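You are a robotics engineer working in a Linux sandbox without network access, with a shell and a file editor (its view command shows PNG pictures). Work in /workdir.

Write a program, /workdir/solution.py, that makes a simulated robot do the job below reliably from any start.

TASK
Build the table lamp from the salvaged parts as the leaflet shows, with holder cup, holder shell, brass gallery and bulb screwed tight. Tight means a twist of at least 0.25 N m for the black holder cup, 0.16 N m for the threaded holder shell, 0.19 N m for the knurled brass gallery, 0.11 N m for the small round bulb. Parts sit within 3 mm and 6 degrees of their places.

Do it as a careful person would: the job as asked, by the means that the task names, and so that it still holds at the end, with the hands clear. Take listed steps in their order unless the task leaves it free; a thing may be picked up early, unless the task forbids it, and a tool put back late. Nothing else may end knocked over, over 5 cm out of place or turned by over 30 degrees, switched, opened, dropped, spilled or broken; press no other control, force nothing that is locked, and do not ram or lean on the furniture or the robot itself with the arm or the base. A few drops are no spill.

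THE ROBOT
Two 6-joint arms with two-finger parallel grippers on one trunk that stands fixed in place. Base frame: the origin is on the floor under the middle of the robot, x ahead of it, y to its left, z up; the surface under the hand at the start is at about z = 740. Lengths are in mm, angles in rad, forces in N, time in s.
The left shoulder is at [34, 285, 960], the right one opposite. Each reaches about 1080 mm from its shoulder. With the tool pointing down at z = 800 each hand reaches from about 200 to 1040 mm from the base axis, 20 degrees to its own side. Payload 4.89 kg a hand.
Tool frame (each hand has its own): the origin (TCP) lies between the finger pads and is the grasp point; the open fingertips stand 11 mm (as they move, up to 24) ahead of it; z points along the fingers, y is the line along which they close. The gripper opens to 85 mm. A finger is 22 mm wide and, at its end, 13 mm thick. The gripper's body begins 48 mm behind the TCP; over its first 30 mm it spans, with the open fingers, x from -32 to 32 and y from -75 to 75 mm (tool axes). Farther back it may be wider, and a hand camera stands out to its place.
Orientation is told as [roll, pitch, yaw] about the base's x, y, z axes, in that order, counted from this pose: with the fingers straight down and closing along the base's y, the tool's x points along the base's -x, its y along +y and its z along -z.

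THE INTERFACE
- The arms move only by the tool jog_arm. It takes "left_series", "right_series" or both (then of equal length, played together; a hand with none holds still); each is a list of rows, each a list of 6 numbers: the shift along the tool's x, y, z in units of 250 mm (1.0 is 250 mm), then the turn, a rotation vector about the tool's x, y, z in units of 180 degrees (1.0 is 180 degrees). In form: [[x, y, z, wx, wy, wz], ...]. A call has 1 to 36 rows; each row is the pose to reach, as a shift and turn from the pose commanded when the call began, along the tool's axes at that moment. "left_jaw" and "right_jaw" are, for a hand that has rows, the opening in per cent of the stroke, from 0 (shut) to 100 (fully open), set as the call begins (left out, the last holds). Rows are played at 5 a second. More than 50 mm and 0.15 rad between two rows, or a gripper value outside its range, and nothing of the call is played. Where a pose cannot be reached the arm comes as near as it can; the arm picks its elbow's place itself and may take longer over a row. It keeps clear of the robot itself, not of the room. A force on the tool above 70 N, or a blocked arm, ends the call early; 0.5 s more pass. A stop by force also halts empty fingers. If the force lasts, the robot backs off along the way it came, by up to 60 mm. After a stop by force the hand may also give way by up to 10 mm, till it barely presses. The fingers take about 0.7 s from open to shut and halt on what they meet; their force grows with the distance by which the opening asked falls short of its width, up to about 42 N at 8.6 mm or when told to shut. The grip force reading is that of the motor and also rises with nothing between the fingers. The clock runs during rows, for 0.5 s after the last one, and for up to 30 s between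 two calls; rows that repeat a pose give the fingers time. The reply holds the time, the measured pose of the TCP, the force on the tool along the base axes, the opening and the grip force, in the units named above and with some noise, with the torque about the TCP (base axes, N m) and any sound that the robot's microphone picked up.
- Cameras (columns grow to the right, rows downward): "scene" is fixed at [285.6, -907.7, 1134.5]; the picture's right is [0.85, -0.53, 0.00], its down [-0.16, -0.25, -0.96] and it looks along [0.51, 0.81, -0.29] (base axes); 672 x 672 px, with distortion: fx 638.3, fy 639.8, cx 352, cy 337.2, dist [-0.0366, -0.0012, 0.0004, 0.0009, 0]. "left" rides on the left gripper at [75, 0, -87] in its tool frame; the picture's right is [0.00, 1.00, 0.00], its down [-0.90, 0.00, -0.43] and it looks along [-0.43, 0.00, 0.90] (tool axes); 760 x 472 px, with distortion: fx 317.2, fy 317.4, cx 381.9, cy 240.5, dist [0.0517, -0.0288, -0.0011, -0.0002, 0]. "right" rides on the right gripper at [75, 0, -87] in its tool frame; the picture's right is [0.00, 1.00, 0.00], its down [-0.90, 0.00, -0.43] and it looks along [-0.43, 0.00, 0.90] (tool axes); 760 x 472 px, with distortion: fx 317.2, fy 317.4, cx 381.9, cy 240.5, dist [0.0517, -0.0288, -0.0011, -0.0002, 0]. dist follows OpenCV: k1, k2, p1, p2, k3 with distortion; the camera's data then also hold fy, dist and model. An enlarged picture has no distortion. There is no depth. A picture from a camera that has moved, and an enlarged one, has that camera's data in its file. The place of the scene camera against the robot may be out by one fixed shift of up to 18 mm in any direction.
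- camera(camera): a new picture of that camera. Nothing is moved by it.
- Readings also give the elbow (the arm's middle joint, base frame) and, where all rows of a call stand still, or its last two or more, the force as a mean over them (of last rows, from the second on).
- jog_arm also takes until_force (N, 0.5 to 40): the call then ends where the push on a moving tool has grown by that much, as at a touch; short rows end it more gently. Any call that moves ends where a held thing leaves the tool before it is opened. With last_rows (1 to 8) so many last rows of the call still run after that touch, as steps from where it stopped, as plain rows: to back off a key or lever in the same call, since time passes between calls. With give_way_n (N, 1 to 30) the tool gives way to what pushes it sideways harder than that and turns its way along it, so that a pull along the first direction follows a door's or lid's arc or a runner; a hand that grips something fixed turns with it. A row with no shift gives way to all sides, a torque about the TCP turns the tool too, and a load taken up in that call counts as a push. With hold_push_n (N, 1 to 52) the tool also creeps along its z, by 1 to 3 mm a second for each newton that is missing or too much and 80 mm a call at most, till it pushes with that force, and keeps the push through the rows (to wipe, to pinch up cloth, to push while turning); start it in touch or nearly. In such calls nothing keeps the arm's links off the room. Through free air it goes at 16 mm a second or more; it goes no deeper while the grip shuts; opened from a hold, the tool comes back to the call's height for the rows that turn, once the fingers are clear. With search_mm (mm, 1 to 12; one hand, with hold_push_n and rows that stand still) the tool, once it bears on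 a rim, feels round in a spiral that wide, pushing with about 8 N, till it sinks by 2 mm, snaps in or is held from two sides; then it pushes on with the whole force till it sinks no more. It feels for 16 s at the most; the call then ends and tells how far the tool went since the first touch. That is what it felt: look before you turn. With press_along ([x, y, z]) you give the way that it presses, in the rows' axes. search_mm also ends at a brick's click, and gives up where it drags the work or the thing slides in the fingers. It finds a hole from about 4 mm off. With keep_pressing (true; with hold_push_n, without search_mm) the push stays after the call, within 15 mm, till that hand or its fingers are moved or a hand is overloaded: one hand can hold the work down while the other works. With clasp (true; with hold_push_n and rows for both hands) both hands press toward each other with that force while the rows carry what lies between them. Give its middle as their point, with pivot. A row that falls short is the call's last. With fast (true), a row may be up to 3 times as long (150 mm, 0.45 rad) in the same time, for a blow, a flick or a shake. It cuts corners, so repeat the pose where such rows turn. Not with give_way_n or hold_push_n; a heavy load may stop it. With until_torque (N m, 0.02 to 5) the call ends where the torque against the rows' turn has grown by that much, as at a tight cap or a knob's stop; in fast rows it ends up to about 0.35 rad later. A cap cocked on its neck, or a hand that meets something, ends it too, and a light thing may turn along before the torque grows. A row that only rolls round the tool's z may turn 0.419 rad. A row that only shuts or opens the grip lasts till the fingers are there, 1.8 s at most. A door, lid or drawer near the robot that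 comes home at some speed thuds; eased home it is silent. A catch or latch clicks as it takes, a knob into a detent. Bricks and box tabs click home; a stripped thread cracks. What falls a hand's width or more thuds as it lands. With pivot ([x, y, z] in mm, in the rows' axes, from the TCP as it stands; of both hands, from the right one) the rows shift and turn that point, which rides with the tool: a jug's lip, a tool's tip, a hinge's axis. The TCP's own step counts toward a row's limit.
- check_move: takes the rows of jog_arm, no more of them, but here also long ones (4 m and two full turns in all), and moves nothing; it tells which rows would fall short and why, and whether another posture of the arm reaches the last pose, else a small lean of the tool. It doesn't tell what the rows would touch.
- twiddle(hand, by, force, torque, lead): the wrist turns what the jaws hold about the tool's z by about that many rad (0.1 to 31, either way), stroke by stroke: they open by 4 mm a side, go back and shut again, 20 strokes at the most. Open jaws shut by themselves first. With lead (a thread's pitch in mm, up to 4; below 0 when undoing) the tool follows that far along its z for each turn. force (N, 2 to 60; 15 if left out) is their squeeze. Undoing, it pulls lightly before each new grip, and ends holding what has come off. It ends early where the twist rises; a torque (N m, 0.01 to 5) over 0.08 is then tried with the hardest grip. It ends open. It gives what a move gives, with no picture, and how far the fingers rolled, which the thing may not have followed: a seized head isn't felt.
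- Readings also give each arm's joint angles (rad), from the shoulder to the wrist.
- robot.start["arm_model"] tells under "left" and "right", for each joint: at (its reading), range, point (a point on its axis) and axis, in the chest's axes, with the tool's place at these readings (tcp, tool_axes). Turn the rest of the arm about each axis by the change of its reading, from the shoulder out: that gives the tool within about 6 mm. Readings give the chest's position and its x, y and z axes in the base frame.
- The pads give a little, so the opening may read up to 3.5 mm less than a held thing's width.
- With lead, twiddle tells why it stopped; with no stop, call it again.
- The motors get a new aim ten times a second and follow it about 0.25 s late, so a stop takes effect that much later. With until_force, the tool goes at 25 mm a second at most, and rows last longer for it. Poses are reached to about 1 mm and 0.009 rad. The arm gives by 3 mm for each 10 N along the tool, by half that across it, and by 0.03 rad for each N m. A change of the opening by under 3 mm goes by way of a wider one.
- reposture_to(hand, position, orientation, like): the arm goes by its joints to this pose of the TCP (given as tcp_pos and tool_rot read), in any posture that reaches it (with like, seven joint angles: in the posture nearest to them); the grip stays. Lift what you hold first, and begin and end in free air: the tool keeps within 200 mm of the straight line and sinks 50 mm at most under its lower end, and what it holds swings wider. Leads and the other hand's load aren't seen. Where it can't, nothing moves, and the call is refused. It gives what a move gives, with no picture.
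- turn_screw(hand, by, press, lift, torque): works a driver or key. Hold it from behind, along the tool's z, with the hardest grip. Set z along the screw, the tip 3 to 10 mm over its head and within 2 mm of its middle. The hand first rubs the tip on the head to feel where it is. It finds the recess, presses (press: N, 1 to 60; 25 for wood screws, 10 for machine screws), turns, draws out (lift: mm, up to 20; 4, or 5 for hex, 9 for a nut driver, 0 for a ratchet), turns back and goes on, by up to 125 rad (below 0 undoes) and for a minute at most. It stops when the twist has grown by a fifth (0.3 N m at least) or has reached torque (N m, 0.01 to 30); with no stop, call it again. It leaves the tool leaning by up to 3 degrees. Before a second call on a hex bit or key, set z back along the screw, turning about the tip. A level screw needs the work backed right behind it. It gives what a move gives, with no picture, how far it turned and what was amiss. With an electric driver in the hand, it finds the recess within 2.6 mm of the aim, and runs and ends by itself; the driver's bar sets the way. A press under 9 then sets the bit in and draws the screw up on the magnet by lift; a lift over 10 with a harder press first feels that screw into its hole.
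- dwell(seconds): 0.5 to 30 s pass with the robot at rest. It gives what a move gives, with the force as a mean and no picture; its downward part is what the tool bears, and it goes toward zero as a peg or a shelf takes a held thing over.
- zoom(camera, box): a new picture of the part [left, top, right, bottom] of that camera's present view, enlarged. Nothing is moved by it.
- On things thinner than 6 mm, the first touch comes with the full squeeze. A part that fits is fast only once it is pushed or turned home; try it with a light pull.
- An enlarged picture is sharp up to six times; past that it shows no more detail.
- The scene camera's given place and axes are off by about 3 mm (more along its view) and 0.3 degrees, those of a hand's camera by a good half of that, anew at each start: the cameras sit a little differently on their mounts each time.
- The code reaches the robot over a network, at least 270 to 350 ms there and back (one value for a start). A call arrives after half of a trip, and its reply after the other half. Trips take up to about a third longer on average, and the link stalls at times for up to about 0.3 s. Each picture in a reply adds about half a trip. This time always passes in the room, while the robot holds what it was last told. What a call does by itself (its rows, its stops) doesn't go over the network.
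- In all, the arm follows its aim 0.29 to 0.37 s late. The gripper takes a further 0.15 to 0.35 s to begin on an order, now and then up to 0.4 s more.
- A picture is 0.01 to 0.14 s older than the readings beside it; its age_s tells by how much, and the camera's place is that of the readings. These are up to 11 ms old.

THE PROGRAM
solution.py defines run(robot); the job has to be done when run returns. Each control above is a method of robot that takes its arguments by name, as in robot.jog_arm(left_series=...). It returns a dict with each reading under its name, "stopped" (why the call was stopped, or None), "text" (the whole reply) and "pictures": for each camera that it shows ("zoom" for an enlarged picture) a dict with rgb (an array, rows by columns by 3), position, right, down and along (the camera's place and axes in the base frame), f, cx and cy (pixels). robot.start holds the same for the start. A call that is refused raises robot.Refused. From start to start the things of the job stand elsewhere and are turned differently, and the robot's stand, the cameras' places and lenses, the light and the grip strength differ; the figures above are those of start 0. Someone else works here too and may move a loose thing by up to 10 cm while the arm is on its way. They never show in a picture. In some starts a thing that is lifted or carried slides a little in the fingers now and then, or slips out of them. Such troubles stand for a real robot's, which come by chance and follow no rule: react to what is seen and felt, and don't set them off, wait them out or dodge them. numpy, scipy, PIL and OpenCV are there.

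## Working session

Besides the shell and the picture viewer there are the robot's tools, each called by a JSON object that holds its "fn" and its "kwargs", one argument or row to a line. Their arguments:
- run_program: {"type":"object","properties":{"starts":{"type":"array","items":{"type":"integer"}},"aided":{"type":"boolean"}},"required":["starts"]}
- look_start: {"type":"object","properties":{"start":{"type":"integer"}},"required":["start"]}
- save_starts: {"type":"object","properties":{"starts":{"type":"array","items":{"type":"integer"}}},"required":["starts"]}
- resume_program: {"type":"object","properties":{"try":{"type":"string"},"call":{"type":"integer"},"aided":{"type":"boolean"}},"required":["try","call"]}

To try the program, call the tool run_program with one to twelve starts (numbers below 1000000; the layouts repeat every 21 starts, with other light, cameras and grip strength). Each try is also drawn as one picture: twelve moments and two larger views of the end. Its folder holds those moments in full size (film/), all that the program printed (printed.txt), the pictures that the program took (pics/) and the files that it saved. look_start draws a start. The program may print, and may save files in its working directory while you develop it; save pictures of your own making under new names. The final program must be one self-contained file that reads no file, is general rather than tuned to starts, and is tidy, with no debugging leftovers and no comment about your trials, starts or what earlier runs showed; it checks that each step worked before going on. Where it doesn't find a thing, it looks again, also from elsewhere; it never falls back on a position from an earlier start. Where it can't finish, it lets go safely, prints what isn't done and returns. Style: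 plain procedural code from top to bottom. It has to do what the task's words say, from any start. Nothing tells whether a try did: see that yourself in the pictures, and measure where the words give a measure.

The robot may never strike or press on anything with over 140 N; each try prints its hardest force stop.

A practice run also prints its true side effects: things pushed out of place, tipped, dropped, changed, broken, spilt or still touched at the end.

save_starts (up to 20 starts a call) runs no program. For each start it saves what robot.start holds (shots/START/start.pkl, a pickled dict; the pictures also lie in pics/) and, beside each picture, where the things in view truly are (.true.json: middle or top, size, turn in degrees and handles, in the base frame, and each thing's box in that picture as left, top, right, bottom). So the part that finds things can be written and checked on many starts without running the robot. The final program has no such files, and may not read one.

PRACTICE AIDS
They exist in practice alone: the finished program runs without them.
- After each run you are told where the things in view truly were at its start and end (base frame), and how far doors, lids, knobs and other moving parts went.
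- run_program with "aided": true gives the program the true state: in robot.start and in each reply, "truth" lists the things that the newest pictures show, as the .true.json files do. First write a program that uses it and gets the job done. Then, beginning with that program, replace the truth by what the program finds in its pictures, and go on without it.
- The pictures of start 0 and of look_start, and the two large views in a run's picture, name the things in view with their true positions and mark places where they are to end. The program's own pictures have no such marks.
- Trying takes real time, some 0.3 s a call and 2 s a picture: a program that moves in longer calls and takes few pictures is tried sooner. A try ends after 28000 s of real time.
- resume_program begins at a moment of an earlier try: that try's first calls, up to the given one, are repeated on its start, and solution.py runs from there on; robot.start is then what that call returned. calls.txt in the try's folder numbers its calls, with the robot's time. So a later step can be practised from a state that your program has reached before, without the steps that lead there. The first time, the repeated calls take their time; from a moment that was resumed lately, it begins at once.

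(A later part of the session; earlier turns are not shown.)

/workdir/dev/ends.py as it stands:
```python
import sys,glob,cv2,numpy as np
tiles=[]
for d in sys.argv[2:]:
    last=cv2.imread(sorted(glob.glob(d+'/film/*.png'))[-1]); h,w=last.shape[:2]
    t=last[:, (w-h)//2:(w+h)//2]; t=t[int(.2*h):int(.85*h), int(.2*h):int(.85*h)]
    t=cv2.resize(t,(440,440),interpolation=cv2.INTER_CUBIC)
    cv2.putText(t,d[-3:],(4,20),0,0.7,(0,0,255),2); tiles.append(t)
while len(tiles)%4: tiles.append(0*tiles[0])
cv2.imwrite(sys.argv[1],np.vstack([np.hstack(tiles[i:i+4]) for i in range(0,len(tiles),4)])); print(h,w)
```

View /workdir/pics/ends025.png

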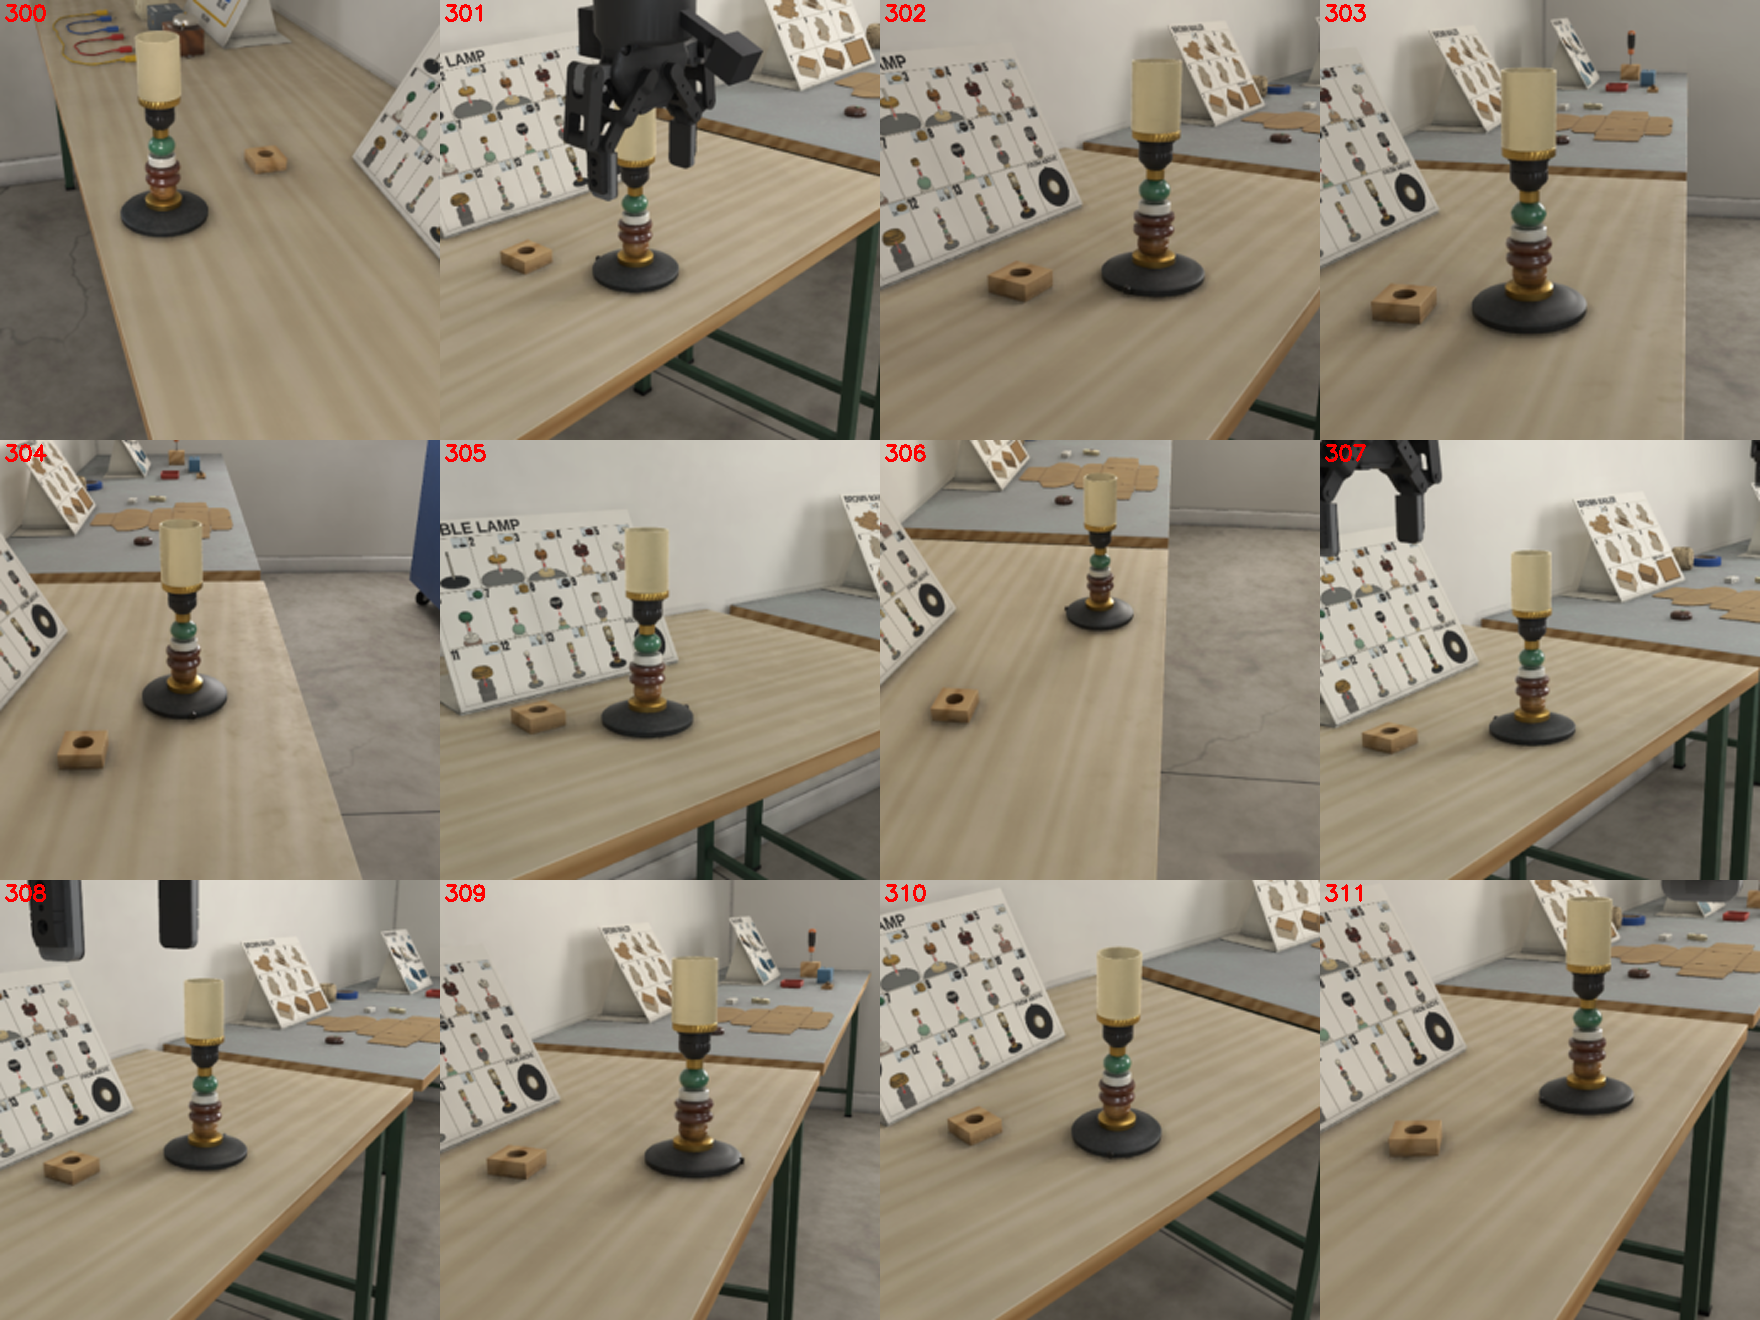

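View /workdir/pics/ends022.png

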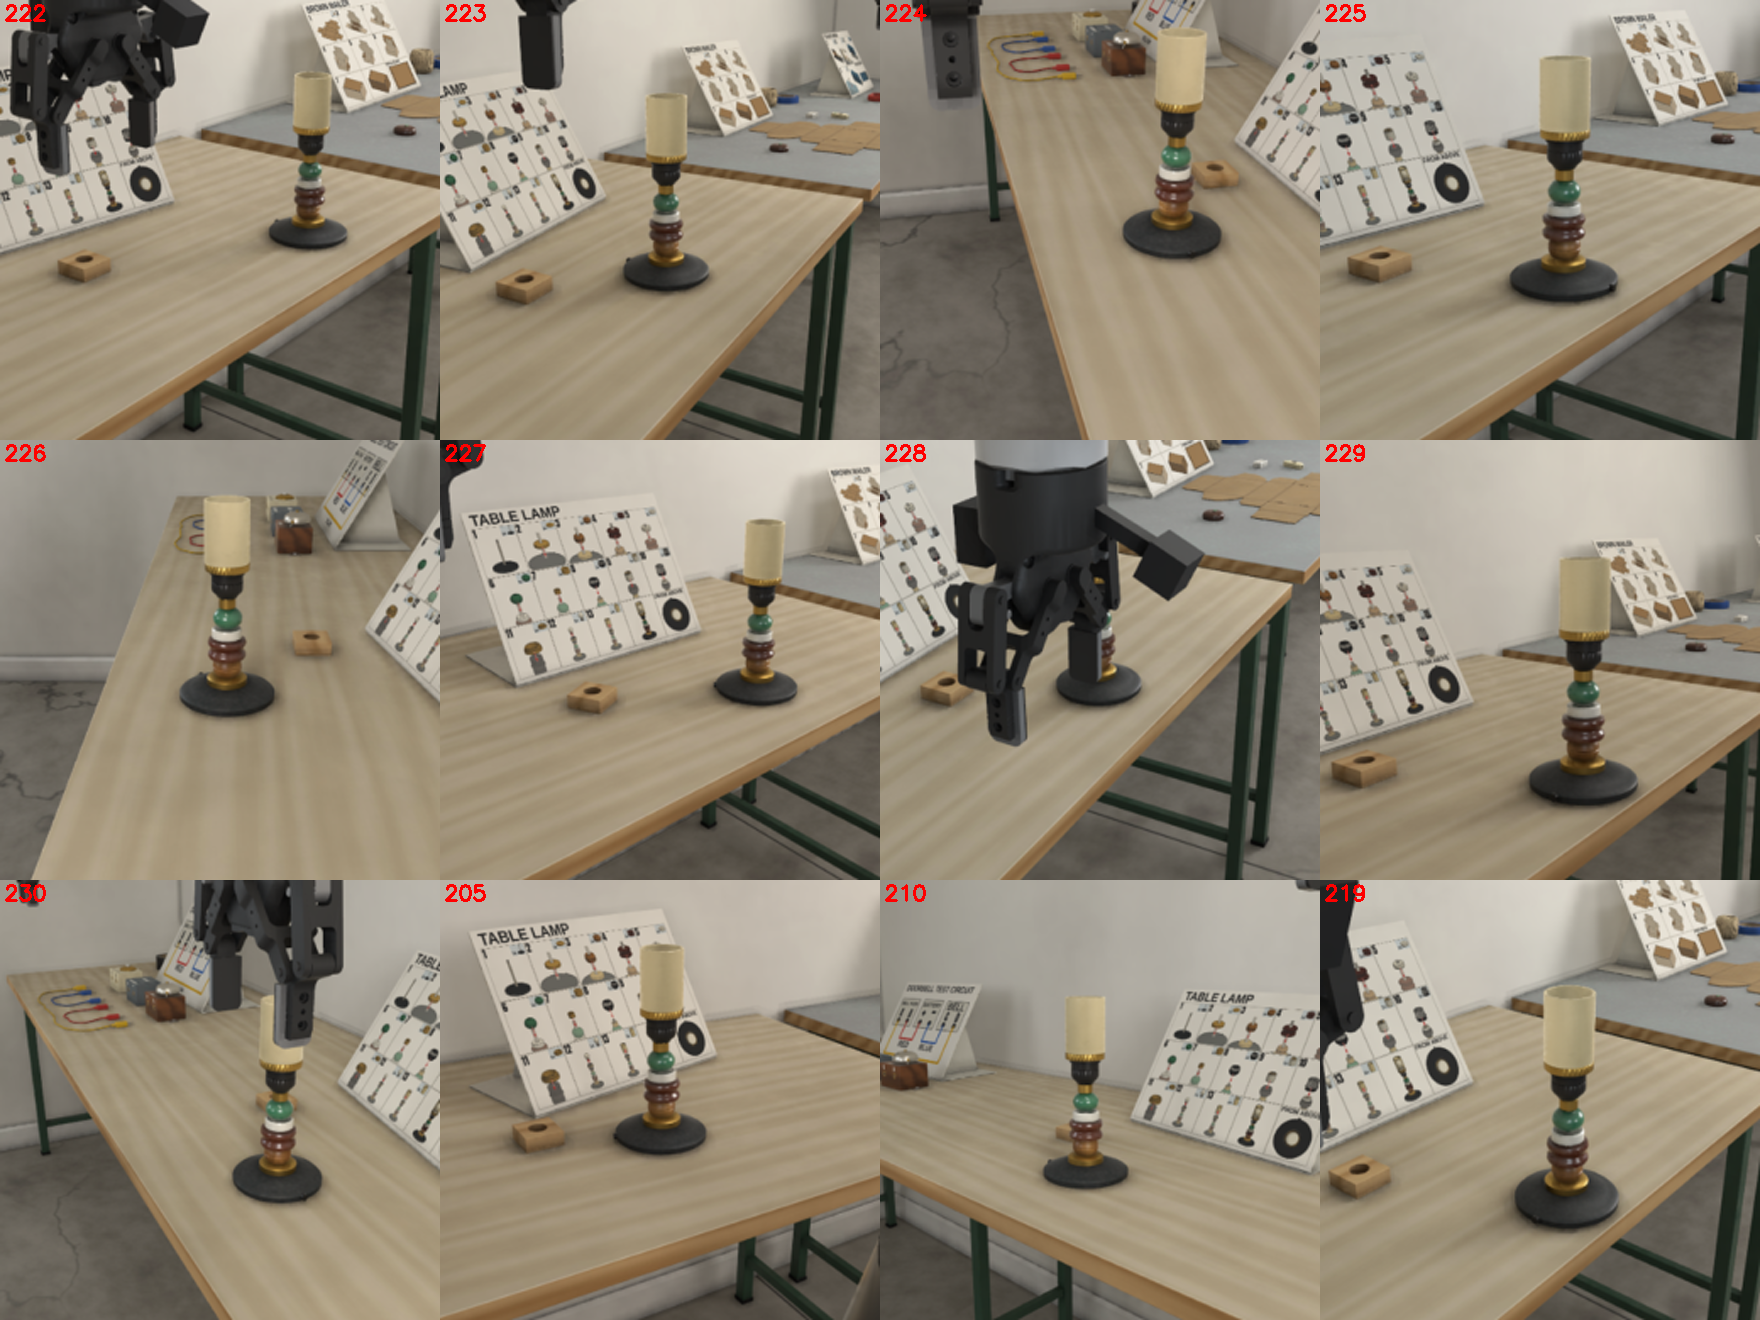

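```bash
cd /workdir && grep -il "crack" runs/*/log.txt runs/*/calls.txt runs/*/printed.txt 2>/dev/null | head; echo ---; cat runs/0{18,19,20}*/log.txt | grep -oE "(thud|click|crack|clink|snap)[a-z]*" | sort | uniq -c; ls runs/025_start301 runs/025_start301/film; head -5 runs/025_start301/calls.txt | cut -c1-250; du -sh runs; df -h /workdir | tail -1
```

```text
---
     18 thud
runs/025_start301:
calls.txt
film
film.png
pics
printed.txt
solution.py

runs/025_start301/film:
00_0s.png
01_33s.png
02_105s.png
03_140s.png
04_175s.png
05_249s.png
06_322s.png
07_446s.png
08_552s.png
09_681s.png
10_935s.png
11_1032s.png
1 3.1 s jog_arm
2 8.1 s jog_arm
3 9.6 s jog_arm
4 9.9 s camera
5 13.5 s jog_arm
3.2G	runs
/dev/vda        252G  4.9G   77G   6% /
```

{"fn": "run_program", "kwargs": {
  "starts": [312,313,314,315,316,317,318,319,320,7019,51203,880421]
}}

```text
start 312: the program ran to its end; ended at 985 s after 482 calls; force stops 0; side effects: none; picture: runs/026_start312/film.png
truly, at the start (base frame, mm): cast iron lamp base middle [795.0, -144.0, 816.0], turned -128.0 degrees; brass foot cup middle [741.0, 38.0, 746.0], turned -141.0 degrees; turned oak barrel middle [839.0, -299.0, 752.0], turned -154.0 degrees; brown reel insulator middle [834.0, 162.0, 754.0], turned -19.0 degrees; white porcelain disc middle [781.0, -445.0, 747.0], turned -44.0 degrees; green glazed ball middle [888.0, 4.0, 754.0], turned 168.0 degrees; brass neck sleeve middle [838.0, 10.0, 747.0], turned 175.0 degrees; porcelain holder insert middle [741.0, -510.0, 753.0], turned -96.0 degrees; cream glass shade middle [966.0, -426.0, 780.0], turned 80.0 degrees; black holder cup middle [716.0, -303.0, 754.0], turned -109.0 degrees; threaded holder shell middle [780.0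, 278.0, 759.0], turned 84.0 degrees; knurled brass gallery middle [868.0, -417.0, 748.0], turned -126.0 degrees; small round bulb middle [1029.0, -107.0, 776.0], turned -80.0 degrees
truly, at the end (base frame, mm): cast iron lamp base middle [795.0, -143.0, 816.0], turned -128.0 degrees; brass foot cup middle [794.0, -142.0, 768.0], turned -141.0 degrees; turned oak barrel middle [794.0, -142.0, 786.0], turned -154.0 degrees; brown reel insulator middle [794.0, -143.0, 812.0], turned 1.0 degrees; white porcelain disc middle [793.0, -143.0, 833.0], turned -44.0 degrees; green glazed ball middle [794.0, -143.0, 854.0], turned 168.0 degrees; brass neck sleeve middle [793.0, -142.0, 875.0], turned 175.0 degrees; cream glass shade middle [794.0, -143.0, 969.0], turned 76.0 degrees; black holder cup middle [794.0, -142.0, 896.0], turned -154.0 degrees; threaded holder shell middle [794.0, -142.0, 923.0], turned 123.0 degrees; knurled brass gallery middle [794.0, -142.0, 927.0], turned 31.0 degrees; small round bulb middle [794.0, -142.0, 957.0], turned -89.0 degrees
The holder cup is screwed home; the twist reads 0.34 N m.
The shell is screwed home; the twist reads 0.30 N m.
The gallery is screwed home; the twist reads 0.31 N m.
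The bulb is screwed home; the twist reads 0.21 N m.
The lamp is built.

start 313: the program ran to its end; ended at 979 s after 500 calls; force stops 0; side effects: none; picture: runs/026_start313/film.png
truly, at the start (base frame, mm): cast iron lamp base middle [696.0, -45.0, 816.0], turned 3.0 degrees; brass foot cup middle [674.0, -245.0, 746.0], turned -108.0 degrees; turned oak barrel middle [947.0, -57.0, 752.0], turned 127.0 degrees; brown reel insulator middle [870.0, -68.0, 754.0], turned -73.0 degrees; white porcelain disc middle [749.0, -462.0, 747.0], turned 10.0 degrees; green glazed ball middle [805.0, 71.0, 754.0], turned 157.0 degrees; brass neck sleeve middle [991.0, 140.0, 747.0], turned -83.0 degrees; porcelain holder insert middle [737.0, -173.0, 753.0], turned -50.0 degrees; cream glass shade middle [885.0, -174.0, 780.0], turned 80.0 degrees; black holder cup middle [864.0, -265.0, 754.0], turned -91.0 degrees; threaded holder shell middle [862.0, 228.0, 759.0], turned 102.0 degrees; knurled brass gallery middle [780.0, -335.0, 748.0], turned 109.0 degrees; small round bulb middle [701.0, 71.0, 776.0], turned 155.0 degrees
truly, at the end (base frame, mm): cast iron lamp base middle [696.0, -43.0, 816.0], turned 1.0 degrees; brass foot cup middle [697.0, -45.0, 768.0], turned -113.0 degrees; turned oak barrel middle [696.0, -44.0, 786.0], turned 136.0 degrees; brown reel insulator middle [696.0, -46.0, 812.0], turned -75.0 degrees; white porcelain disc middle [695.0, -45.0, 833.0], turned 8.0 degrees; green glazed ball middle [695.0, -45.0, 854.0], turned 155.0 degrees; brass neck sleeve middle [696.0, -45.0, 875.0], turned -86.0 degrees; cream glass shade middle [696.0, -45.0, 969.0], turned 80.0 degrees; black holder cup middle [696.0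, -45.0, 896.0], turned -136.0 degrees; threaded holder shell middle [696.0, -45.0, 923.0], turned 82.0 degrees; knurled brass gallery middle [696.0, -45.0, 927.0], turned -83.0 degrees; small round bulb middle [696.0, -45.0, 957.0], turned 148.0 degrees
The holder cup is screwed home; the twist reads 0.32 N m.
The shell is screwed home; the twist reads 0.29 N m.
The gallery is screwed home; the twist reads 0.30 N m.
The bulb is screwed home; the twist reads 0.16 N m.
The lamp is built.

start 314: the program ran to its end; ended at 945 s after 516 calls; force stops 0; side effects: none; picture: runs/026_start314/film.png
truly, at the start (base frame, mm): cast iron lamp base middle [702.0, -142.0, 816.0], turned -176.0 degrees; brass foot cup middle [589.0, 44.0, 746.0], turned -138.0 degrees; turned oak barrel middle [751.0, -331.0, 752.0], turned -145.0 degrees; brown reel insulator middle [747.0, 153.0, 754.0], turned -53.0 degrees; white porcelain disc middle [671.0, 50.0, 747.0], turned -25.0 degrees; green glazed ball middle [867.0, -50.0, 754.0], turned -148.0 degrees; brass neck sleeve middle [573.0, 230.0, 747.0], turned -52.0 degrees; porcelain holder insert middle [845.0, -260.0, 753.0], turned -19.0 degrees; cream glass shade middle [872.0, -132.0, 780.0], turned 104.0 degrees; black holder cup middle [589.0, -199.0, 754.0], turned -78.0 degrees; threaded holder shell middle [801.0, 246.0, 759.0], turned -67.0 degrees; knurled brass gallery middle [866.0, -335.0, 748.0], turned 78.0 degrees; small round bulb middle [778.0, -26.0, 776.0], turned 88.0 degrees
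truly, at the end (base frame, mm): cast iron lamp base middle [702.0, -142.0, 816.0], turned -176.0 degrees; brass foot cup middle [702.0, -139.0, 768.0], turned -139.0 degrees; turned oak barrel middle [701.0, -140.0, 786.0], turned -146.0 degrees; brown reel insulator middle [701.0, -140.0, 812.0], turned -54.0 degrees; white porcelain disc middle [701.0, -140.0, 833.0], turned -25.0 degrees; green glazed ball middle [701.0, -140.0, 854.0], turned -148.0 degrees; brass neck sleeve middle [702.0, -140.0, 875.0], turned -52.0 degrees; cream glass shade middle [701.0, -140.0, 969.0], turned 104.0 degrees; black holder cup middle [702.0, -140.0, 896.0], turned -118.0 degrees; threaded holder shell middle [702.0, -140.0, 923.0], turned -86.0 degrees; knurled brass gallery middle [702.0, -140.0, 927.0], turned -126.0 degrees; small round bulb middle [702.0, -140.0, 957.0], turned 82.0 degrees
The holder cup is screwed home; the twist reads 0.30 N m.
The shell is screwed home; the twist reads 0.30 N m.
The gallery is screwed home; the twist reads 0.28 N m.
The bulb is screwed home; the twist reads 0.18 N m.
The lamp is built.

start 315: the program ran to its end; ended at 1064 s after 515 calls; force stops 0; side effects: none; picture: runs/026_start315/film.png
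truly, at the start (base frame, mm): cast iron lamp base middle [823.0, -72.0, 816.0], turned -95.0 degrees; brass foot cup middle [749.0, 319.0, 746.0], turned 39.0 degrees; turned oak barrel middle [665.0, -306.0, 752.0], turned 100.0 degrees; brown reel insulator middle [726.0, 192.0, 754.0], turned -59.0 degrees; white porcelain disc middle [725.0, -197.0, 747.0], turned -7.0 degrees; green glazed ball middle [618.0, -41.0, 754.0], turned 66.0 degrees; brass neck sleeve middle [651.0, -177.0, 747.0], turned -59.0 degrees; porcelain holder insert middle [816.0, -354.0, 753.0], turned -23.0 degrees; cream glass shade middle [701.0, -484.0, 780.0], turned -121.0 degrees; black holder cup middle [778.0, -278.0, 754.0], turned 74.0 degrees; threaded holder shell middle [854.0, 147.0, 759.0], turned -60.0 degrees; knurled brass gallery middle [904.0, -454.0, 748.0], turned 14.0 degrees; small round bulb middle [711.0, -22.0, 776.0], turned 88.0 degrees; wooden bulb stand middle [880.0, 40.0, 751.0], turned -90.0 degrees
truly, at the end (base frame, mm): cast iron lamp base middle [823.0, -73.0, 816.0], turned -95.0 degrees; brass foot cup middle [820.0, -73.0, 768.0], turned 129.0 degrees; turned oak barrel middle [820.0, -73.0, 786.0], turned 110.0 degrees; brown reel insulator middle [821.0, -73.0, 812.0], turned -59.0 degrees; white porcelain disc middle [821.0, -73.0, 833.0], turned -7.0 degrees; green glazed ball middle [821.0, -73.0, 854.0], turned 65.0 degrees; brass neck sleeve middle [821.0, -73.0, 875.0], turned -58.0 degrees; porcelain holder insert middle [821.0, -73.0, 905.0], turned -30.0 degrees; cream glass shade middle [820.0, -74.0, 969.0], turned -121.0 degrees; black holder cup middle [821.0, -73.0, 896.0], turned 37.0 degrees; threaded holder shell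 middle [821.0, -73.0, 923.0], turned -70.0 degrees; knurled brass gallery middle [821.0, -73.0, 927.0], turned 178.0 degrees; small round bulb middle [821.0, -73.0, 957.0], turned 87.0 degrees
The holder cup is screwed home; the twist reads 0.31 N m.
The shell is screwed home; the twist reads 0.27 N m.
The gallery is screwed home; the twist reads 0.28 N m.
The bulb is screwed home; the twist reads 0.15 N m.
The lamp is built.

start 316: the program ran to its end; ended at 961 s after 501 calls; force stops 0; side effects: none; picture: runs/026_start316/film.png
truly, at the start (base frame, mm): cast iron lamp base middle [838.0, -111.0, 816.0], turned 95.0 degrees; brass foot cup middle [791.0, 65.0, 746.0], turned 35.0 degrees; turned oak barrel middle [665.0, -163.0, 752.0], turned -111.0 degrees; brown reel insulator middle [684.0, -36.0, 754.0], turned 152.0 degrees; white porcelain disc middle [785.0, -298.0, 747.0], turned -112.0 degrees; green glazed ball middle [693.0, 126.0, 754.0], turned 105.0 degrees; brass neck sleeve middle [873.0, 129.0, 747.0], turned 13.0 degrees; porcelain holder insert middle [635.0, -257.0, 753.0], turned 123.0 degrees; cream glass shade middle [681.0, -481.0, 780.0], turned 54.0 degrees; black holder cup middle [876.0, -246.0, 754.0], turned 40.0 degrees; threaded holder shell middle [662.0, 59.0, 759.0], turned 11.0 degrees; knurled brass gallery middle [687.0, -367.0, 748.0], turned -124.0 degrees; small round bulb middle [827.0, 194.0, 776.0], turned -64.0 degrees; wooden bulb stand middle [880.0, 40.0, 751.0], turned -90.0 degrees
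truly, at the end (base frame, mm): cast iron lamp base middle [838.0, -110.0, 816.0], turned 95.0 degrees; brass foot cup middle [840.0, -109.0, 768.0], turned 46.0 degrees; turned oak barrel middle [841.0, -110.0, 786.0], turned -122.0 degrees; brown reel insulator middle [840.0, -110.0, 812.0], turned 142.0 degrees; white porcelain disc middle [840.0, -110.0, 833.0], turned -114.0 degrees; green glazed ball middle [840.0, -109.0, 854.0], turned 103.0 degrees; brass neck sleeve middle [841.0, -109.0, 875.0], turned -50.0 degrees; cream glass shade middle [841.0, -110.0, 969.0], turned 54.0 degrees; black holder cup middle [840.0, -110.0, 896.0], turned -3.0 degrees; threaded holder shell middle [840.0, -110.0, 923.0], turned -14.0 degrees; knurled brass gallery middle [840.0, -110.0, 927.0], turned 43.0 degrees; small round bulb middle [840.0, -110.0, 957.0], turned -66.0 degrees
The holder cup is screwed home; the twist reads 0.30 N m.
The shell is screwed home; the twist reads 0.29 N m.
The gallery is screwed home; the twist reads 0.31 N m.
The bulb is screwed home; the twist reads 0.21 N m.
The lamp is built.

start 317: the program ran to its end; ended at 911 s after 474 calls; force stops 0; side effects: none; picture: runs/026_start317/film.png
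truly, at the start (base frame, mm): cast iron lamp base middle [840.0, -153.0, 816.0], turned -106.0 degrees; brass foot cup middle [602.0, -87.0, 746.0], turned 43.0 degrees; turned oak barrel middle [844.0, -507.0, 752.0], turned 137.0 degrees; brown reel insulator middle [828.0, 136.0, 754.0], turned -65.0 degrees; white porcelain disc middle [857.0, -417.0, 747.0], turned -78.0 degrees; green glazed ball middle [688.0, -36.0, 754.0], turned 101.0 degrees; brass neck sleeve middle [710.0, -172.0, 747.0], turned 128.0 degrees; porcelain holder insert middle [660.0, -403.0, 753.0], turned -114.0 degrees; cream glass shade middle [630.0, -261.0, 780.0], turned -58.0 degrees; black holder cup middle [737.0, -285.0, 754.0], turned 102.0 degrees; threaded holder shell middle [707.0, 196.0, 759.0], turned -85.0 degrees; knurled brass gallery middle [742.0, -547.0, 748.0], turned 150.0 degrees; small round bulb middle [719.0, 42.0, 776.0], turned 19.0 degrees; wooden bulb stand middle [880.0, -10.0, 751.0], turned -90.0 degrees
truly, at the end (base frame, mm): cast iron lamp base middle [841.0, -152.0, 816.0], turned -107.0 degrees; brass foot cup middle [839.0, -151.0, 768.0], turned 61.0 degrees; turned oak barrel middle [839.0, -152.0, 786.0], turned 142.0 degrees; brown reel insulator middle [839.0, -152.0, 812.0], turned -65.0 degrees; white porcelain disc middle [838.0, -151.0, 833.0], turned -79.0 degrees; green glazed ball middle [839.0, -152.0, 854.0], turned 100.0 degrees; brass neck sleeve middle [839.0, -151.0, 875.0], turned 127.0 degrees; cream glass shade middle [840.0, -152.0, 969.0], turned -58.0 degrees; black holder cup middle [839.0, -152.0, 896.0], turned 53.0 degrees; threaded holder shell middle [839.0, -152.0, 923.0], turned -90.0 degrees; knurled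 brass gallery middle [839.0, -152.0, 927.0], turned -34.0 degrees; small round bulb middle [839.0, -152.0, 957.0], turned 17.0 degrees
The holder cup is screwed home; the twist reads 0.37 N m.
The shell is screwed home; the twist reads 0.19 N m.
The gallery is screwed home; the twist reads 0.30 N m.
The bulb is screwed home; the twist reads 0.17 N m.
The lamp is built.

start 318: the program ran to its end; ended at 1025 s after 529 calls; force stops 0; side effects: none; picture: runs/026_start318/film.png
truly, at the start (base frame, mm): cast iron lamp base middle [718.0, -187.0, 816.0], turned -86.0 degrees; brass foot cup middle [762.0, 83.0, 746.0], turned -170.0 degrees; turned oak barrel middle [767.0, -518.0, 752.0], turned 31.0 degrees; brown reel insulator middle [889.0, 197.0, 754.0], turned 49.0 degrees; white porcelain disc middle [860.0, -278.0, 747.0], turned -126.0 degrees; green glazed ball middle [876.0, -158.0, 754.0], turned 116.0 degrees; brass neck sleeve middle [609.0, -26.0, 747.0], turned 31.0 degrees; porcelain holder insert middle [757.0, -449.0, 753.0], turned -173.0 degrees; cream glass shade middle [663.0, -382.0, 780.0], turned -149.0 degrees; black holder cup middle [591.0, -125.0, 754.0], turned -26.0 degrees; threaded holder shell middle [737.0, 196.0, 759.0], turned 157.0 degrees; knurled brass gallery middle [789.0, -365.0, 748.0], turned -72.0 degrees; small round bulb middle [716.0, -22.0, 776.0], turned -10.0 degrees
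truly, at the end (base frame, mm): cast iron lamp base middle [718.0, -186.0, 816.0], turned -87.0 degrees; brass foot cup middle [717.0, -186.0, 768.0], turned -171.0 degrees; turned oak barrel middle [717.0, -187.0, 786.0], turned 29.0 degrees; brown reel insulator middle [716.0, -186.0, 812.0], turned 46.0 degrees; white porcelain disc middle [717.0, -186.0, 833.0], turned -127.0 degrees; green glazed ball middle [716.0, -186.0, 854.0], turned 115.0 degrees; brass neck sleeve middle [715.0, -186.0, 875.0], turned 33.0 degrees; cream glass shade middle [717.0, -186.0, 969.0], turned -152.0 degrees; black holder cup middle [716.0, -186.0, 896.0], turned -61.0 degrees; threaded holder shell middle [716.0, -186.0, 923.0], turned 150.0 degrees; knurled brass gallery middle [716.0, -186.0, 927.0], turned 93.0 degrees; small round bulb middle [716.0, -186.0, 957.0], turned -22.0 degrees
Trying again: the sleeve slipped out of the fingers
The holder cup is screwed home; the twist reads 0.36 N m.
The shell is screwed home; the twist reads 0.20 N m.
The gallery is screwed home; the twist reads 0.25 N m.
The bulb is screwed home; the twist reads 0.20 N m.
The lamp is built.

start 319: the program ran to its end; ended at 902 s after 443 calls; force stops 0; side effects: none; picture: runs/026_start319/film.png
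truly, at the start (base frame, mm): cast iron lamp base middle [731.0, -30.0, 816.0], turned -177.0 degrees; brass foot cup middle [791.0, 132.0, 746.0], turned -126.0 degrees; turned oak barrel middle [682.0, 107.0, 752.0], turned -47.0 degrees; brown reel insulator middle [859.0, 3.0, 754.0], turned 0.0 degrees; white porcelain disc middle [775.0, -408.0, 747.0], turned -88.0 degrees; green glazed ball middle [610.0, -105.0, 754.0], turned -18.0 degrees; brass neck sleeve middle [689.0, 224.0, 747.0], turned -108.0 degrees; porcelain holder insert middle [848.0, -250.0, 753.0], turned -124.0 degrees; cream glass shade middle [833.0, -168.0, 780.0], turned -48.0 degrees; black holder cup middle [742.0, -272.0, 754.0], turned -12.0 degrees; threaded holder shell middle [663.0, 380.0, 759.0], turned 71.0 degrees; knurled brass gallery middle [864.0, -357.0, 748.0], turned -151.0 degrees; small round bulb middle [824.0, 262.0, 776.0], turned -162.0 degrees; wooden bulb stand middle [880.0, 140.0, 751.0], turned -90.0 degrees
truly, at the end (base frame, mm): cast iron lamp base middle [732.0, -28.0, 816.0], turned -179.0 degrees; brass foot cup middle [732.0, -27.0, 768.0], turned -127.0 degrees; turned oak barrel middle [732.0, -27.0, 786.0], turned -47.0 degrees; brown reel insulator middle [732.0, -26.0, 812.0], turned -4.0 degrees; white porcelain disc middle [731.0, -26.0, 833.0], turned -90.0 degrees; green glazed ball middle [732.0, -26.0, 854.0], turned -19.0 degrees; brass neck sleeve middle [732.0, -26.0, 875.0], turned -109.0 degrees; cream glass shade middle [732.0, -26.0, 969.0], turned -47.0 degrees; black holder cup middle [732.0, -26.0, 896.0], turned -52.0 degrees; threaded holder shell middle [732.0, -26.0, 923.0], turned 57.0 degrees; knurled brass gallery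 middle [732.0, -26.0, 927.0], turned 19.0 degrees; small round bulb middle [732.0, -26.0, 957.0], turned -163.0 degrees
The holder cup is screwed home; the twist reads 0.35 N m.
The shell is screwed home; the twist reads 0.29 N m.
The gallery is screwed home; the twist reads 0.32 N m.
The bulb is screwed home; the twist reads 0.19 N m.
The lamp is built.

start 320: the program ran to its end; ended at 1096 s after 525 calls; force stops 0; side effects: none; picture: runs/026_start320/film.png
truly, at the start (base frame, mm): cast iron lamp base middle [854.0, 57.0, 816.0], turned -10.0 degrees; brass foot cup middle [851.0, 322.0, 746.0], turned 125.0 degrees; turned oak barrel middle [841.0, -173.0, 752.0], turned -110.0 degrees; brown reel insulator middle [634.0, 414.0, 754.0], turned -46.0 degrees; white porcelain disc middle [667.0, -149.0, 747.0], turned 23.0 degrees; green glazed ball middle [738.0, 71.0, 754.0], turned 90.0 degrees; brass neck sleeve middle [692.0, 324.0, 747.0], turned 124.0 degrees; porcelain holder insert middle [597.0, -18.0, 753.0], turned 64.0 degrees; cream glass shade middle [709.0, -308.0, 780.0], turned -50.0 degrees; black holder cup middle [916.0, -78.0, 754.0], turned -162.0 degrees; threaded holder shell middle [675.0, 146.0, 759.0], turned -170.0 degrees; knurled brass gallery middle [818.0, -93.0, 748.0], turned 13.0 degrees; small round bulb middle [693.0, 253.0, 776.0], turned 27.0 degrees
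truly, at the end (base frame, mm): cast iron lamp base middle [816.0, 73.0, 816.0], turned -5.0 degrees; brass foot cup middle [817.0, 71.0, 768.0], turned 124.0 degrees; turned oak barrel middle [817.0, 71.0, 786.0], turned -109.0 degrees; brown reel insulator middle [817.0, 70.0, 812.0], turned -46.0 degrees; white porcelain disc middle [816.0, 72.0, 833.0], turned 23.0 degrees; green glazed ball middle [817.0, 71.0, 854.0], turned 30.0 degrees; brass neck sleeve middle [817.0, 72.0, 875.0], turned 123.0 degrees; cream glass shade middle [816.0, 71.0, 969.0], turned -50.0 degrees; black holder cup middle [816.0, 71.0, 896.0], turned 163.0 degrees; threaded holder shell middle [816.0, 71.0, 923.0], turned 180.0 degrees; knurled brass gallery middle [816.0, 71.0, 927.0], turned -178.0 degrees; small round bulb middle [816.0, 71.0, 957.0], turned 24.0 degrees
The holder cup is screwed home; the twist reads 0.33 N m.
The shell is screwed home; the twist reads 0.29 N m.
The gallery is screwed home; the twist reads 0.27 N m.
The bulb is screwed home; the twist reads 0.19 N m.
The lamp is built.

start 7019: the program ran to its end; ended at 980 s after 479 calls; force stops 0; side effects: none; picture: runs/026_start7019/film.png
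truly, at the start (base frame, mm): cast iron lamp base middle [854.0, 57.0, 816.0], turned -10.0 degrees; brass foot cup middle [851.0, 322.0, 746.0], turned 125.0 degrees; turned oak barrel middle [841.0, -173.0, 752.0], turned -110.0 degrees; brown reel insulator middle [634.0, 414.0, 754.0], turned -46.0 degrees; white porcelain disc middle [667.0, -149.0, 747.0], turned 23.0 degrees; green glazed ball middle [738.0, 71.0, 754.0], turned 90.0 degrees; brass neck sleeve middle [692.0, 324.0, 747.0], turned 124.0 degrees; porcelain holder insert middle [597.0, -18.0, 753.0], turned 64.0 degrees; cream glass shade middle [709.0, -308.0, 780.0], turned -50.0 degrees; black holder cup middle [916.0, -78.0, 754.0], turned -162.0 degrees; threaded holder shell middle [675.0, 146.0, 759.0], turned -170.0 degrees; knurled brass gallery middle [818.0, -93.0, 748.0], turned 13.0 degrees; small round bulb middle [693.0, 253.0, 776.0], turned 27.0 degrees
truly, at the end (base frame, mm): cast iron lamp base middle [820.0, 76.0, 816.0], turned -13.0 degrees; brass foot cup middle [819.0, 73.0, 768.0], turned 121.0 degrees; turned oak barrel middle [819.0, 74.0, 786.0], turned -113.0 degrees; brown reel insulator middle [819.0, 74.0, 812.0], turned -49.0 degrees; white porcelain disc middle [820.0, 74.0, 833.0], turned 18.0 degrees; green glazed ball middle [819.0, 74.0, 854.0], turned 24.0 degrees; brass neck sleeve middle [819.0, 74.0, 875.0], turned 119.0 degrees; cream glass shade middle [818.0, 73.0, 969.0], turned -50.0 degrees; black holder cup middle [819.0, 74.0, 896.0], turned 150.0 degrees; threaded holder shell middle [819.0, 74.0, 923.0], turned 170.0 degrees; knurled brass gallery middle [819.0, 74.0, 927.0], turned 175.0 degrees; small round bulb middle [819.0,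 74.0, 957.0], turned 20.0 degrees
The holder cup is screwed home; the twist reads 0.35 N m.
The shell is screwed home; the twist reads 0.26 N m.
The gallery is screwed home; the twist reads 0.30 N m.
The bulb is screwed home; the twist reads 0.16 N m.
The lamp is built.

start 51203: the program ran to its end; ended at 1157 s after 561 calls; force stops 0; side effects: none; picture: runs/026_start51203/film.png
truly, at the start (base frame, mm): cast iron lamp base middle [854.0, 57.0, 816.0], turned -10.0 degrees; brass foot cup middle [851.0, 322.0, 746.0], turned 125.0 degrees; turned oak barrel middle [841.0, -173.0, 752.0], turned -110.0 degrees; brown reel insulator middle [634.0, 414.0, 754.0], turned -46.0 degrees; white porcelain disc middle [667.0, -149.0, 747.0], turned 23.0 degrees; green glazed ball middle [738.0, 71.0, 754.0], turned 90.0 degrees; brass neck sleeve middle [692.0, 324.0, 747.0], turned 124.0 degrees; porcelain holder insert middle [597.0, -18.0, 753.0], turned 64.0 degrees; cream glass shade middle [709.0, -308.0, 780.0], turned -50.0 degrees; black holder cup middle [916.0, -78.0, 754.0], turned -162.0 degrees; threaded holder shell middle [675.0, 146.0, 759.0], turned -170.0 degrees; knurled brass gallery middle [818.0, -93.0, 748.0], turned 13.0 degrees; small round bulb middle [693.0, 253.0, 776.0], turned 27.0 degrees
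truly, at the end (base frame, mm): cast iron lamp base middle [816.0, 74.0, 816.0], turned -9.0 degrees; brass foot cup middle [815.0, 71.0, 768.0], turned 124.0 degrees; turned oak barrel middle [815.0, 71.0, 786.0], turned -109.0 degrees; brown reel insulator middle [815.0, 71.0, 812.0], turned -46.0 degrees; white porcelain disc middle [815.0, 72.0, 833.0], turned 23.0 degrees; green glazed ball middle [816.0, 71.0, 854.0], turned 29.0 degrees; brass neck sleeve middle [815.0, 71.0, 875.0], turned 123.0 degrees; cream glass shade middle [815.0, 71.0, 969.0], turned -50.0 degrees; black holder cup middle [816.0, 72.0, 896.0], turned -180.0 degrees; threaded holder shell middle [816.0, 72.0, 923.0], turned 175.0 degrees; knurled brass gallery middle [816.0, 72.0, 927.0], turned 177.0 degrees; small round bulb middle [816.0, 72.0, 957.0], turned 25.0 degrees
The holder cup is screwed home; the twist reads 0.31 N m.
The shell is screwed home; the twist reads 0.28 N m.
The gallery is screwed home; the twist reads 0.32 N m.
The bulb is screwed home; the twist reads 0.17 N m.
The lamp is built.

start 880421: the program ran to its end; ended at 961 s after 488 calls; force stops 0; side effects: none; picture: runs/026_start880421/film.png
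truly, at the start (base frame, mm): cast iron lamp base middle [766.0, -178.0, 816.0], turned -43.0 degrees; brass foot cup middle [711.0, 278.0, 746.0], turned -14.0 degrees; turned oak barrel middle [664.0, -388.0, 752.0], turned -62.0 degrees; brown reel insulator middle [776.0, 4.0, 754.0], turned 47.0 degrees; white porcelain disc middle [1037.0, -355.0, 747.0], turned 168.0 degrees; green glazed ball middle [678.0, 97.0, 754.0], turned 35.0 degrees; brass neck sleeve middle [804.0, 154.0, 747.0], turned -58.0 degrees; porcelain holder insert middle [727.0, -311.0, 753.0], turned -80.0 degrees; cream glass shade middle [869.0, -342.0, 780.0], turned 0.0 degrees; black holder cup middle [924.0, -218.0, 754.0], turned 128.0 degrees; threaded holder shell middle [863.0, 338.0, 759.0], turned 122.0 degrees; knurled brass gallery middle [740.0, -433.0, 748.0], turned -173.0 degrees; small round bulb middle [937.0, 68.0, 776.0], turned -144.0 degrees; wooden bulb stand middle [895.0, 51.0, 751.0], turned -65.0 degrees
truly, at the end (base frame, mm): cast iron lamp base middle [766.0, -179.0, 816.0], turned -43.0 degrees; brass foot cup middle [764.0, -179.0, 768.0], turned -14.0 degrees; turned oak barrel middle [764.0, -179.0, 786.0], turned -73.0 degrees; brown reel insulator middle [764.0, -179.0, 812.0], turned 47.0 degrees; white porcelain disc middle [764.0, -180.0, 833.0], turned 167.0 degrees; green glazed ball middle [764.0, -180.0, 854.0], turned 35.0 degrees; brass neck sleeve middle [764.0, -180.0, 875.0], turned -21.0 degrees; cream glass shade middle [765.0, -181.0, 969.0], turned -1.0 degrees; black holder cup middle [765.0, -180.0, 896.0], turned 97.0 degrees; threaded holder shell middle [765.0, -180.0, 923.0], turned 123.0 degrees; knurled brass gallery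 middle [765.0, -180.0, 927.0], turned -9.0 degrees; small round bulb middle [765.0, -180.0, 957.0], turned -156.0 degrees
The holder cup is screwed home; the twist reads 0.28 N m.
The shell is screwed home; the twist reads 0.27 N m.
The gallery is screwed home; the twist reads 0.32 N m.
The bulb is screwed home; the twist reads 0.21 N m.
The lamp is built.
```

```bash
cd /workdir && python3 dev/ends.py pics/ends026.png runs/026_* && python3 -c "
import cv2
im=cv2.imread('pics/ends026.png'); cv2.imwrite('pics/ends026s.png',cv2.resize(im,None,fx=.75,fy=.75,interpolation=cv2.INTER_AREA))
print(cv2.imread('runs/026_start320/film.png').shape)"; cmp solution.py runs/026_start320/solution.py && echo same
```

```text
400 640
(1000, 1280, 3)
same
```

View /workdir/pics/ends026s.png

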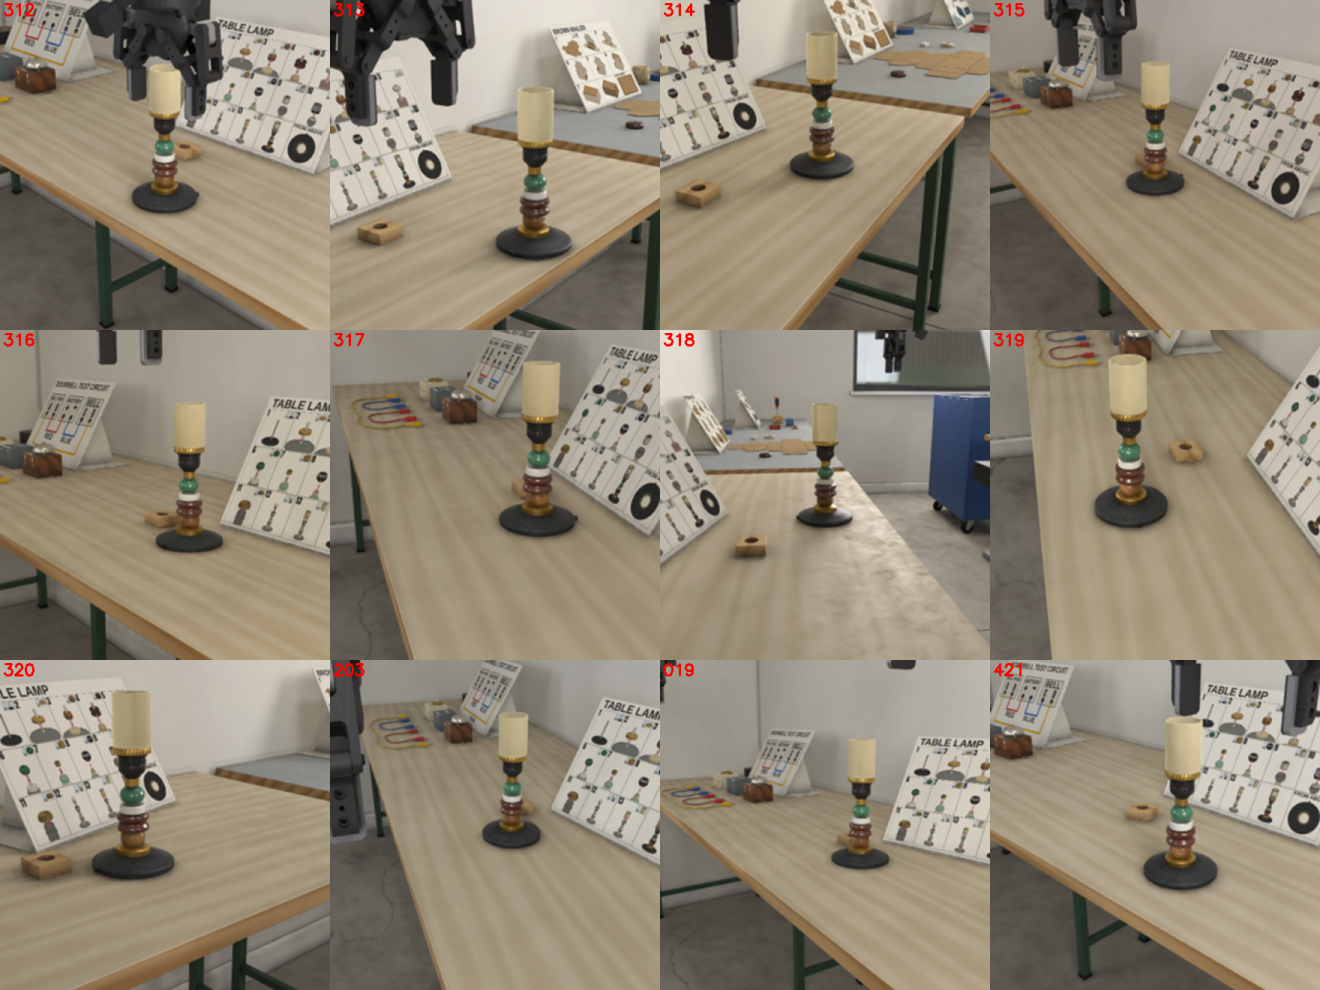

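View /workdir/runs/026_start320/film.png

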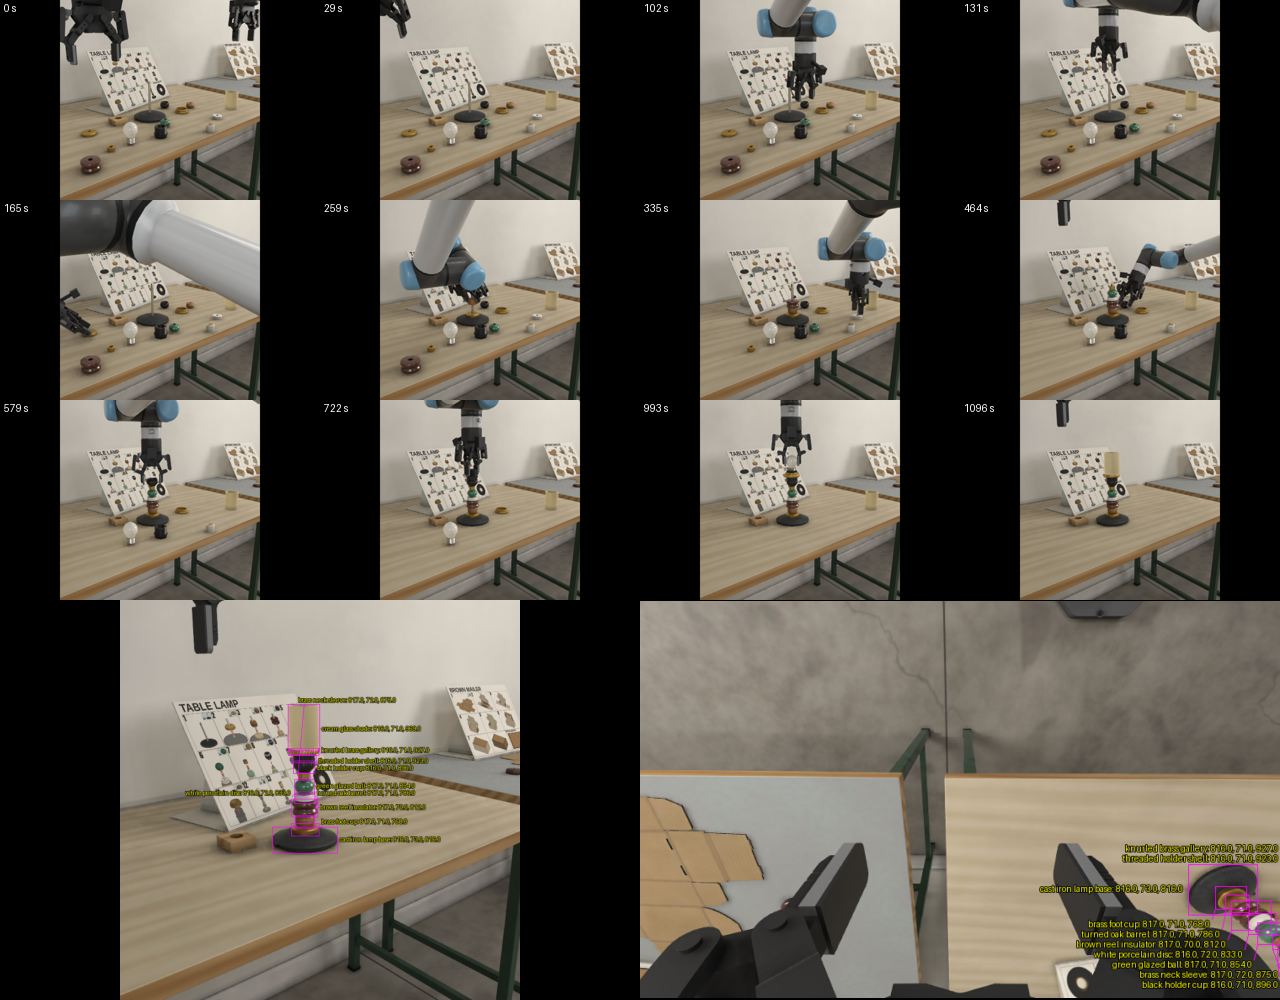

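```bash
cd /workdir/dev && nproc && (for g in "0 1 2 3 4" "5 6 7 8 9" "10 11 12 13 14" "15 16 17 18 19 20"; do (OMP_NUM_THREADS=1 timeout 550 python3 t6.py 5 77 $g > /tmp/t6_$(echo $g | cut -d' ' -f1).txt 2>&1 &) ; done; sleep 540); cat /tmp/t6_{0,5,10,15}.txt | wc -l; grep -h -E "FAIL|Error|OFFTABLE" /tmp/t6_{0,5,10,15}.txt | cut -c1-220; grep -c slide /tmp/t6_{0,5,10,15}.txt
```

```text
2
96
7 5 <slide l0 [816.  72.]> FAIL LookupError("can't get at the sleeve") [977.93 140.76 740.  ] 12s (step 3)
12 5 FAIL LookupError("can't get at the insert") [1007.16 -152.83  740.  ] 13s (step 2)
15 4 FAIL LookupError("can't get at the shade") [1013.89  -33.76  740.  ] 19s (step 2)
16 4 <slide r0 [ 848. -152.]> FAIL LookupError("can't get at the bulb") [1058.6   -14.88  740.  ] 16s (step 3)
17 2 FAIL LookupError("can't get at the gallery") [982.88 -84.02 740.  ] 16s (step 2)
/tmp/t6_0.txt:6
/tmp/t6_5.txt:9
/tmp/t6_10.txt:9
/tmp/t6_15.txt:6
```

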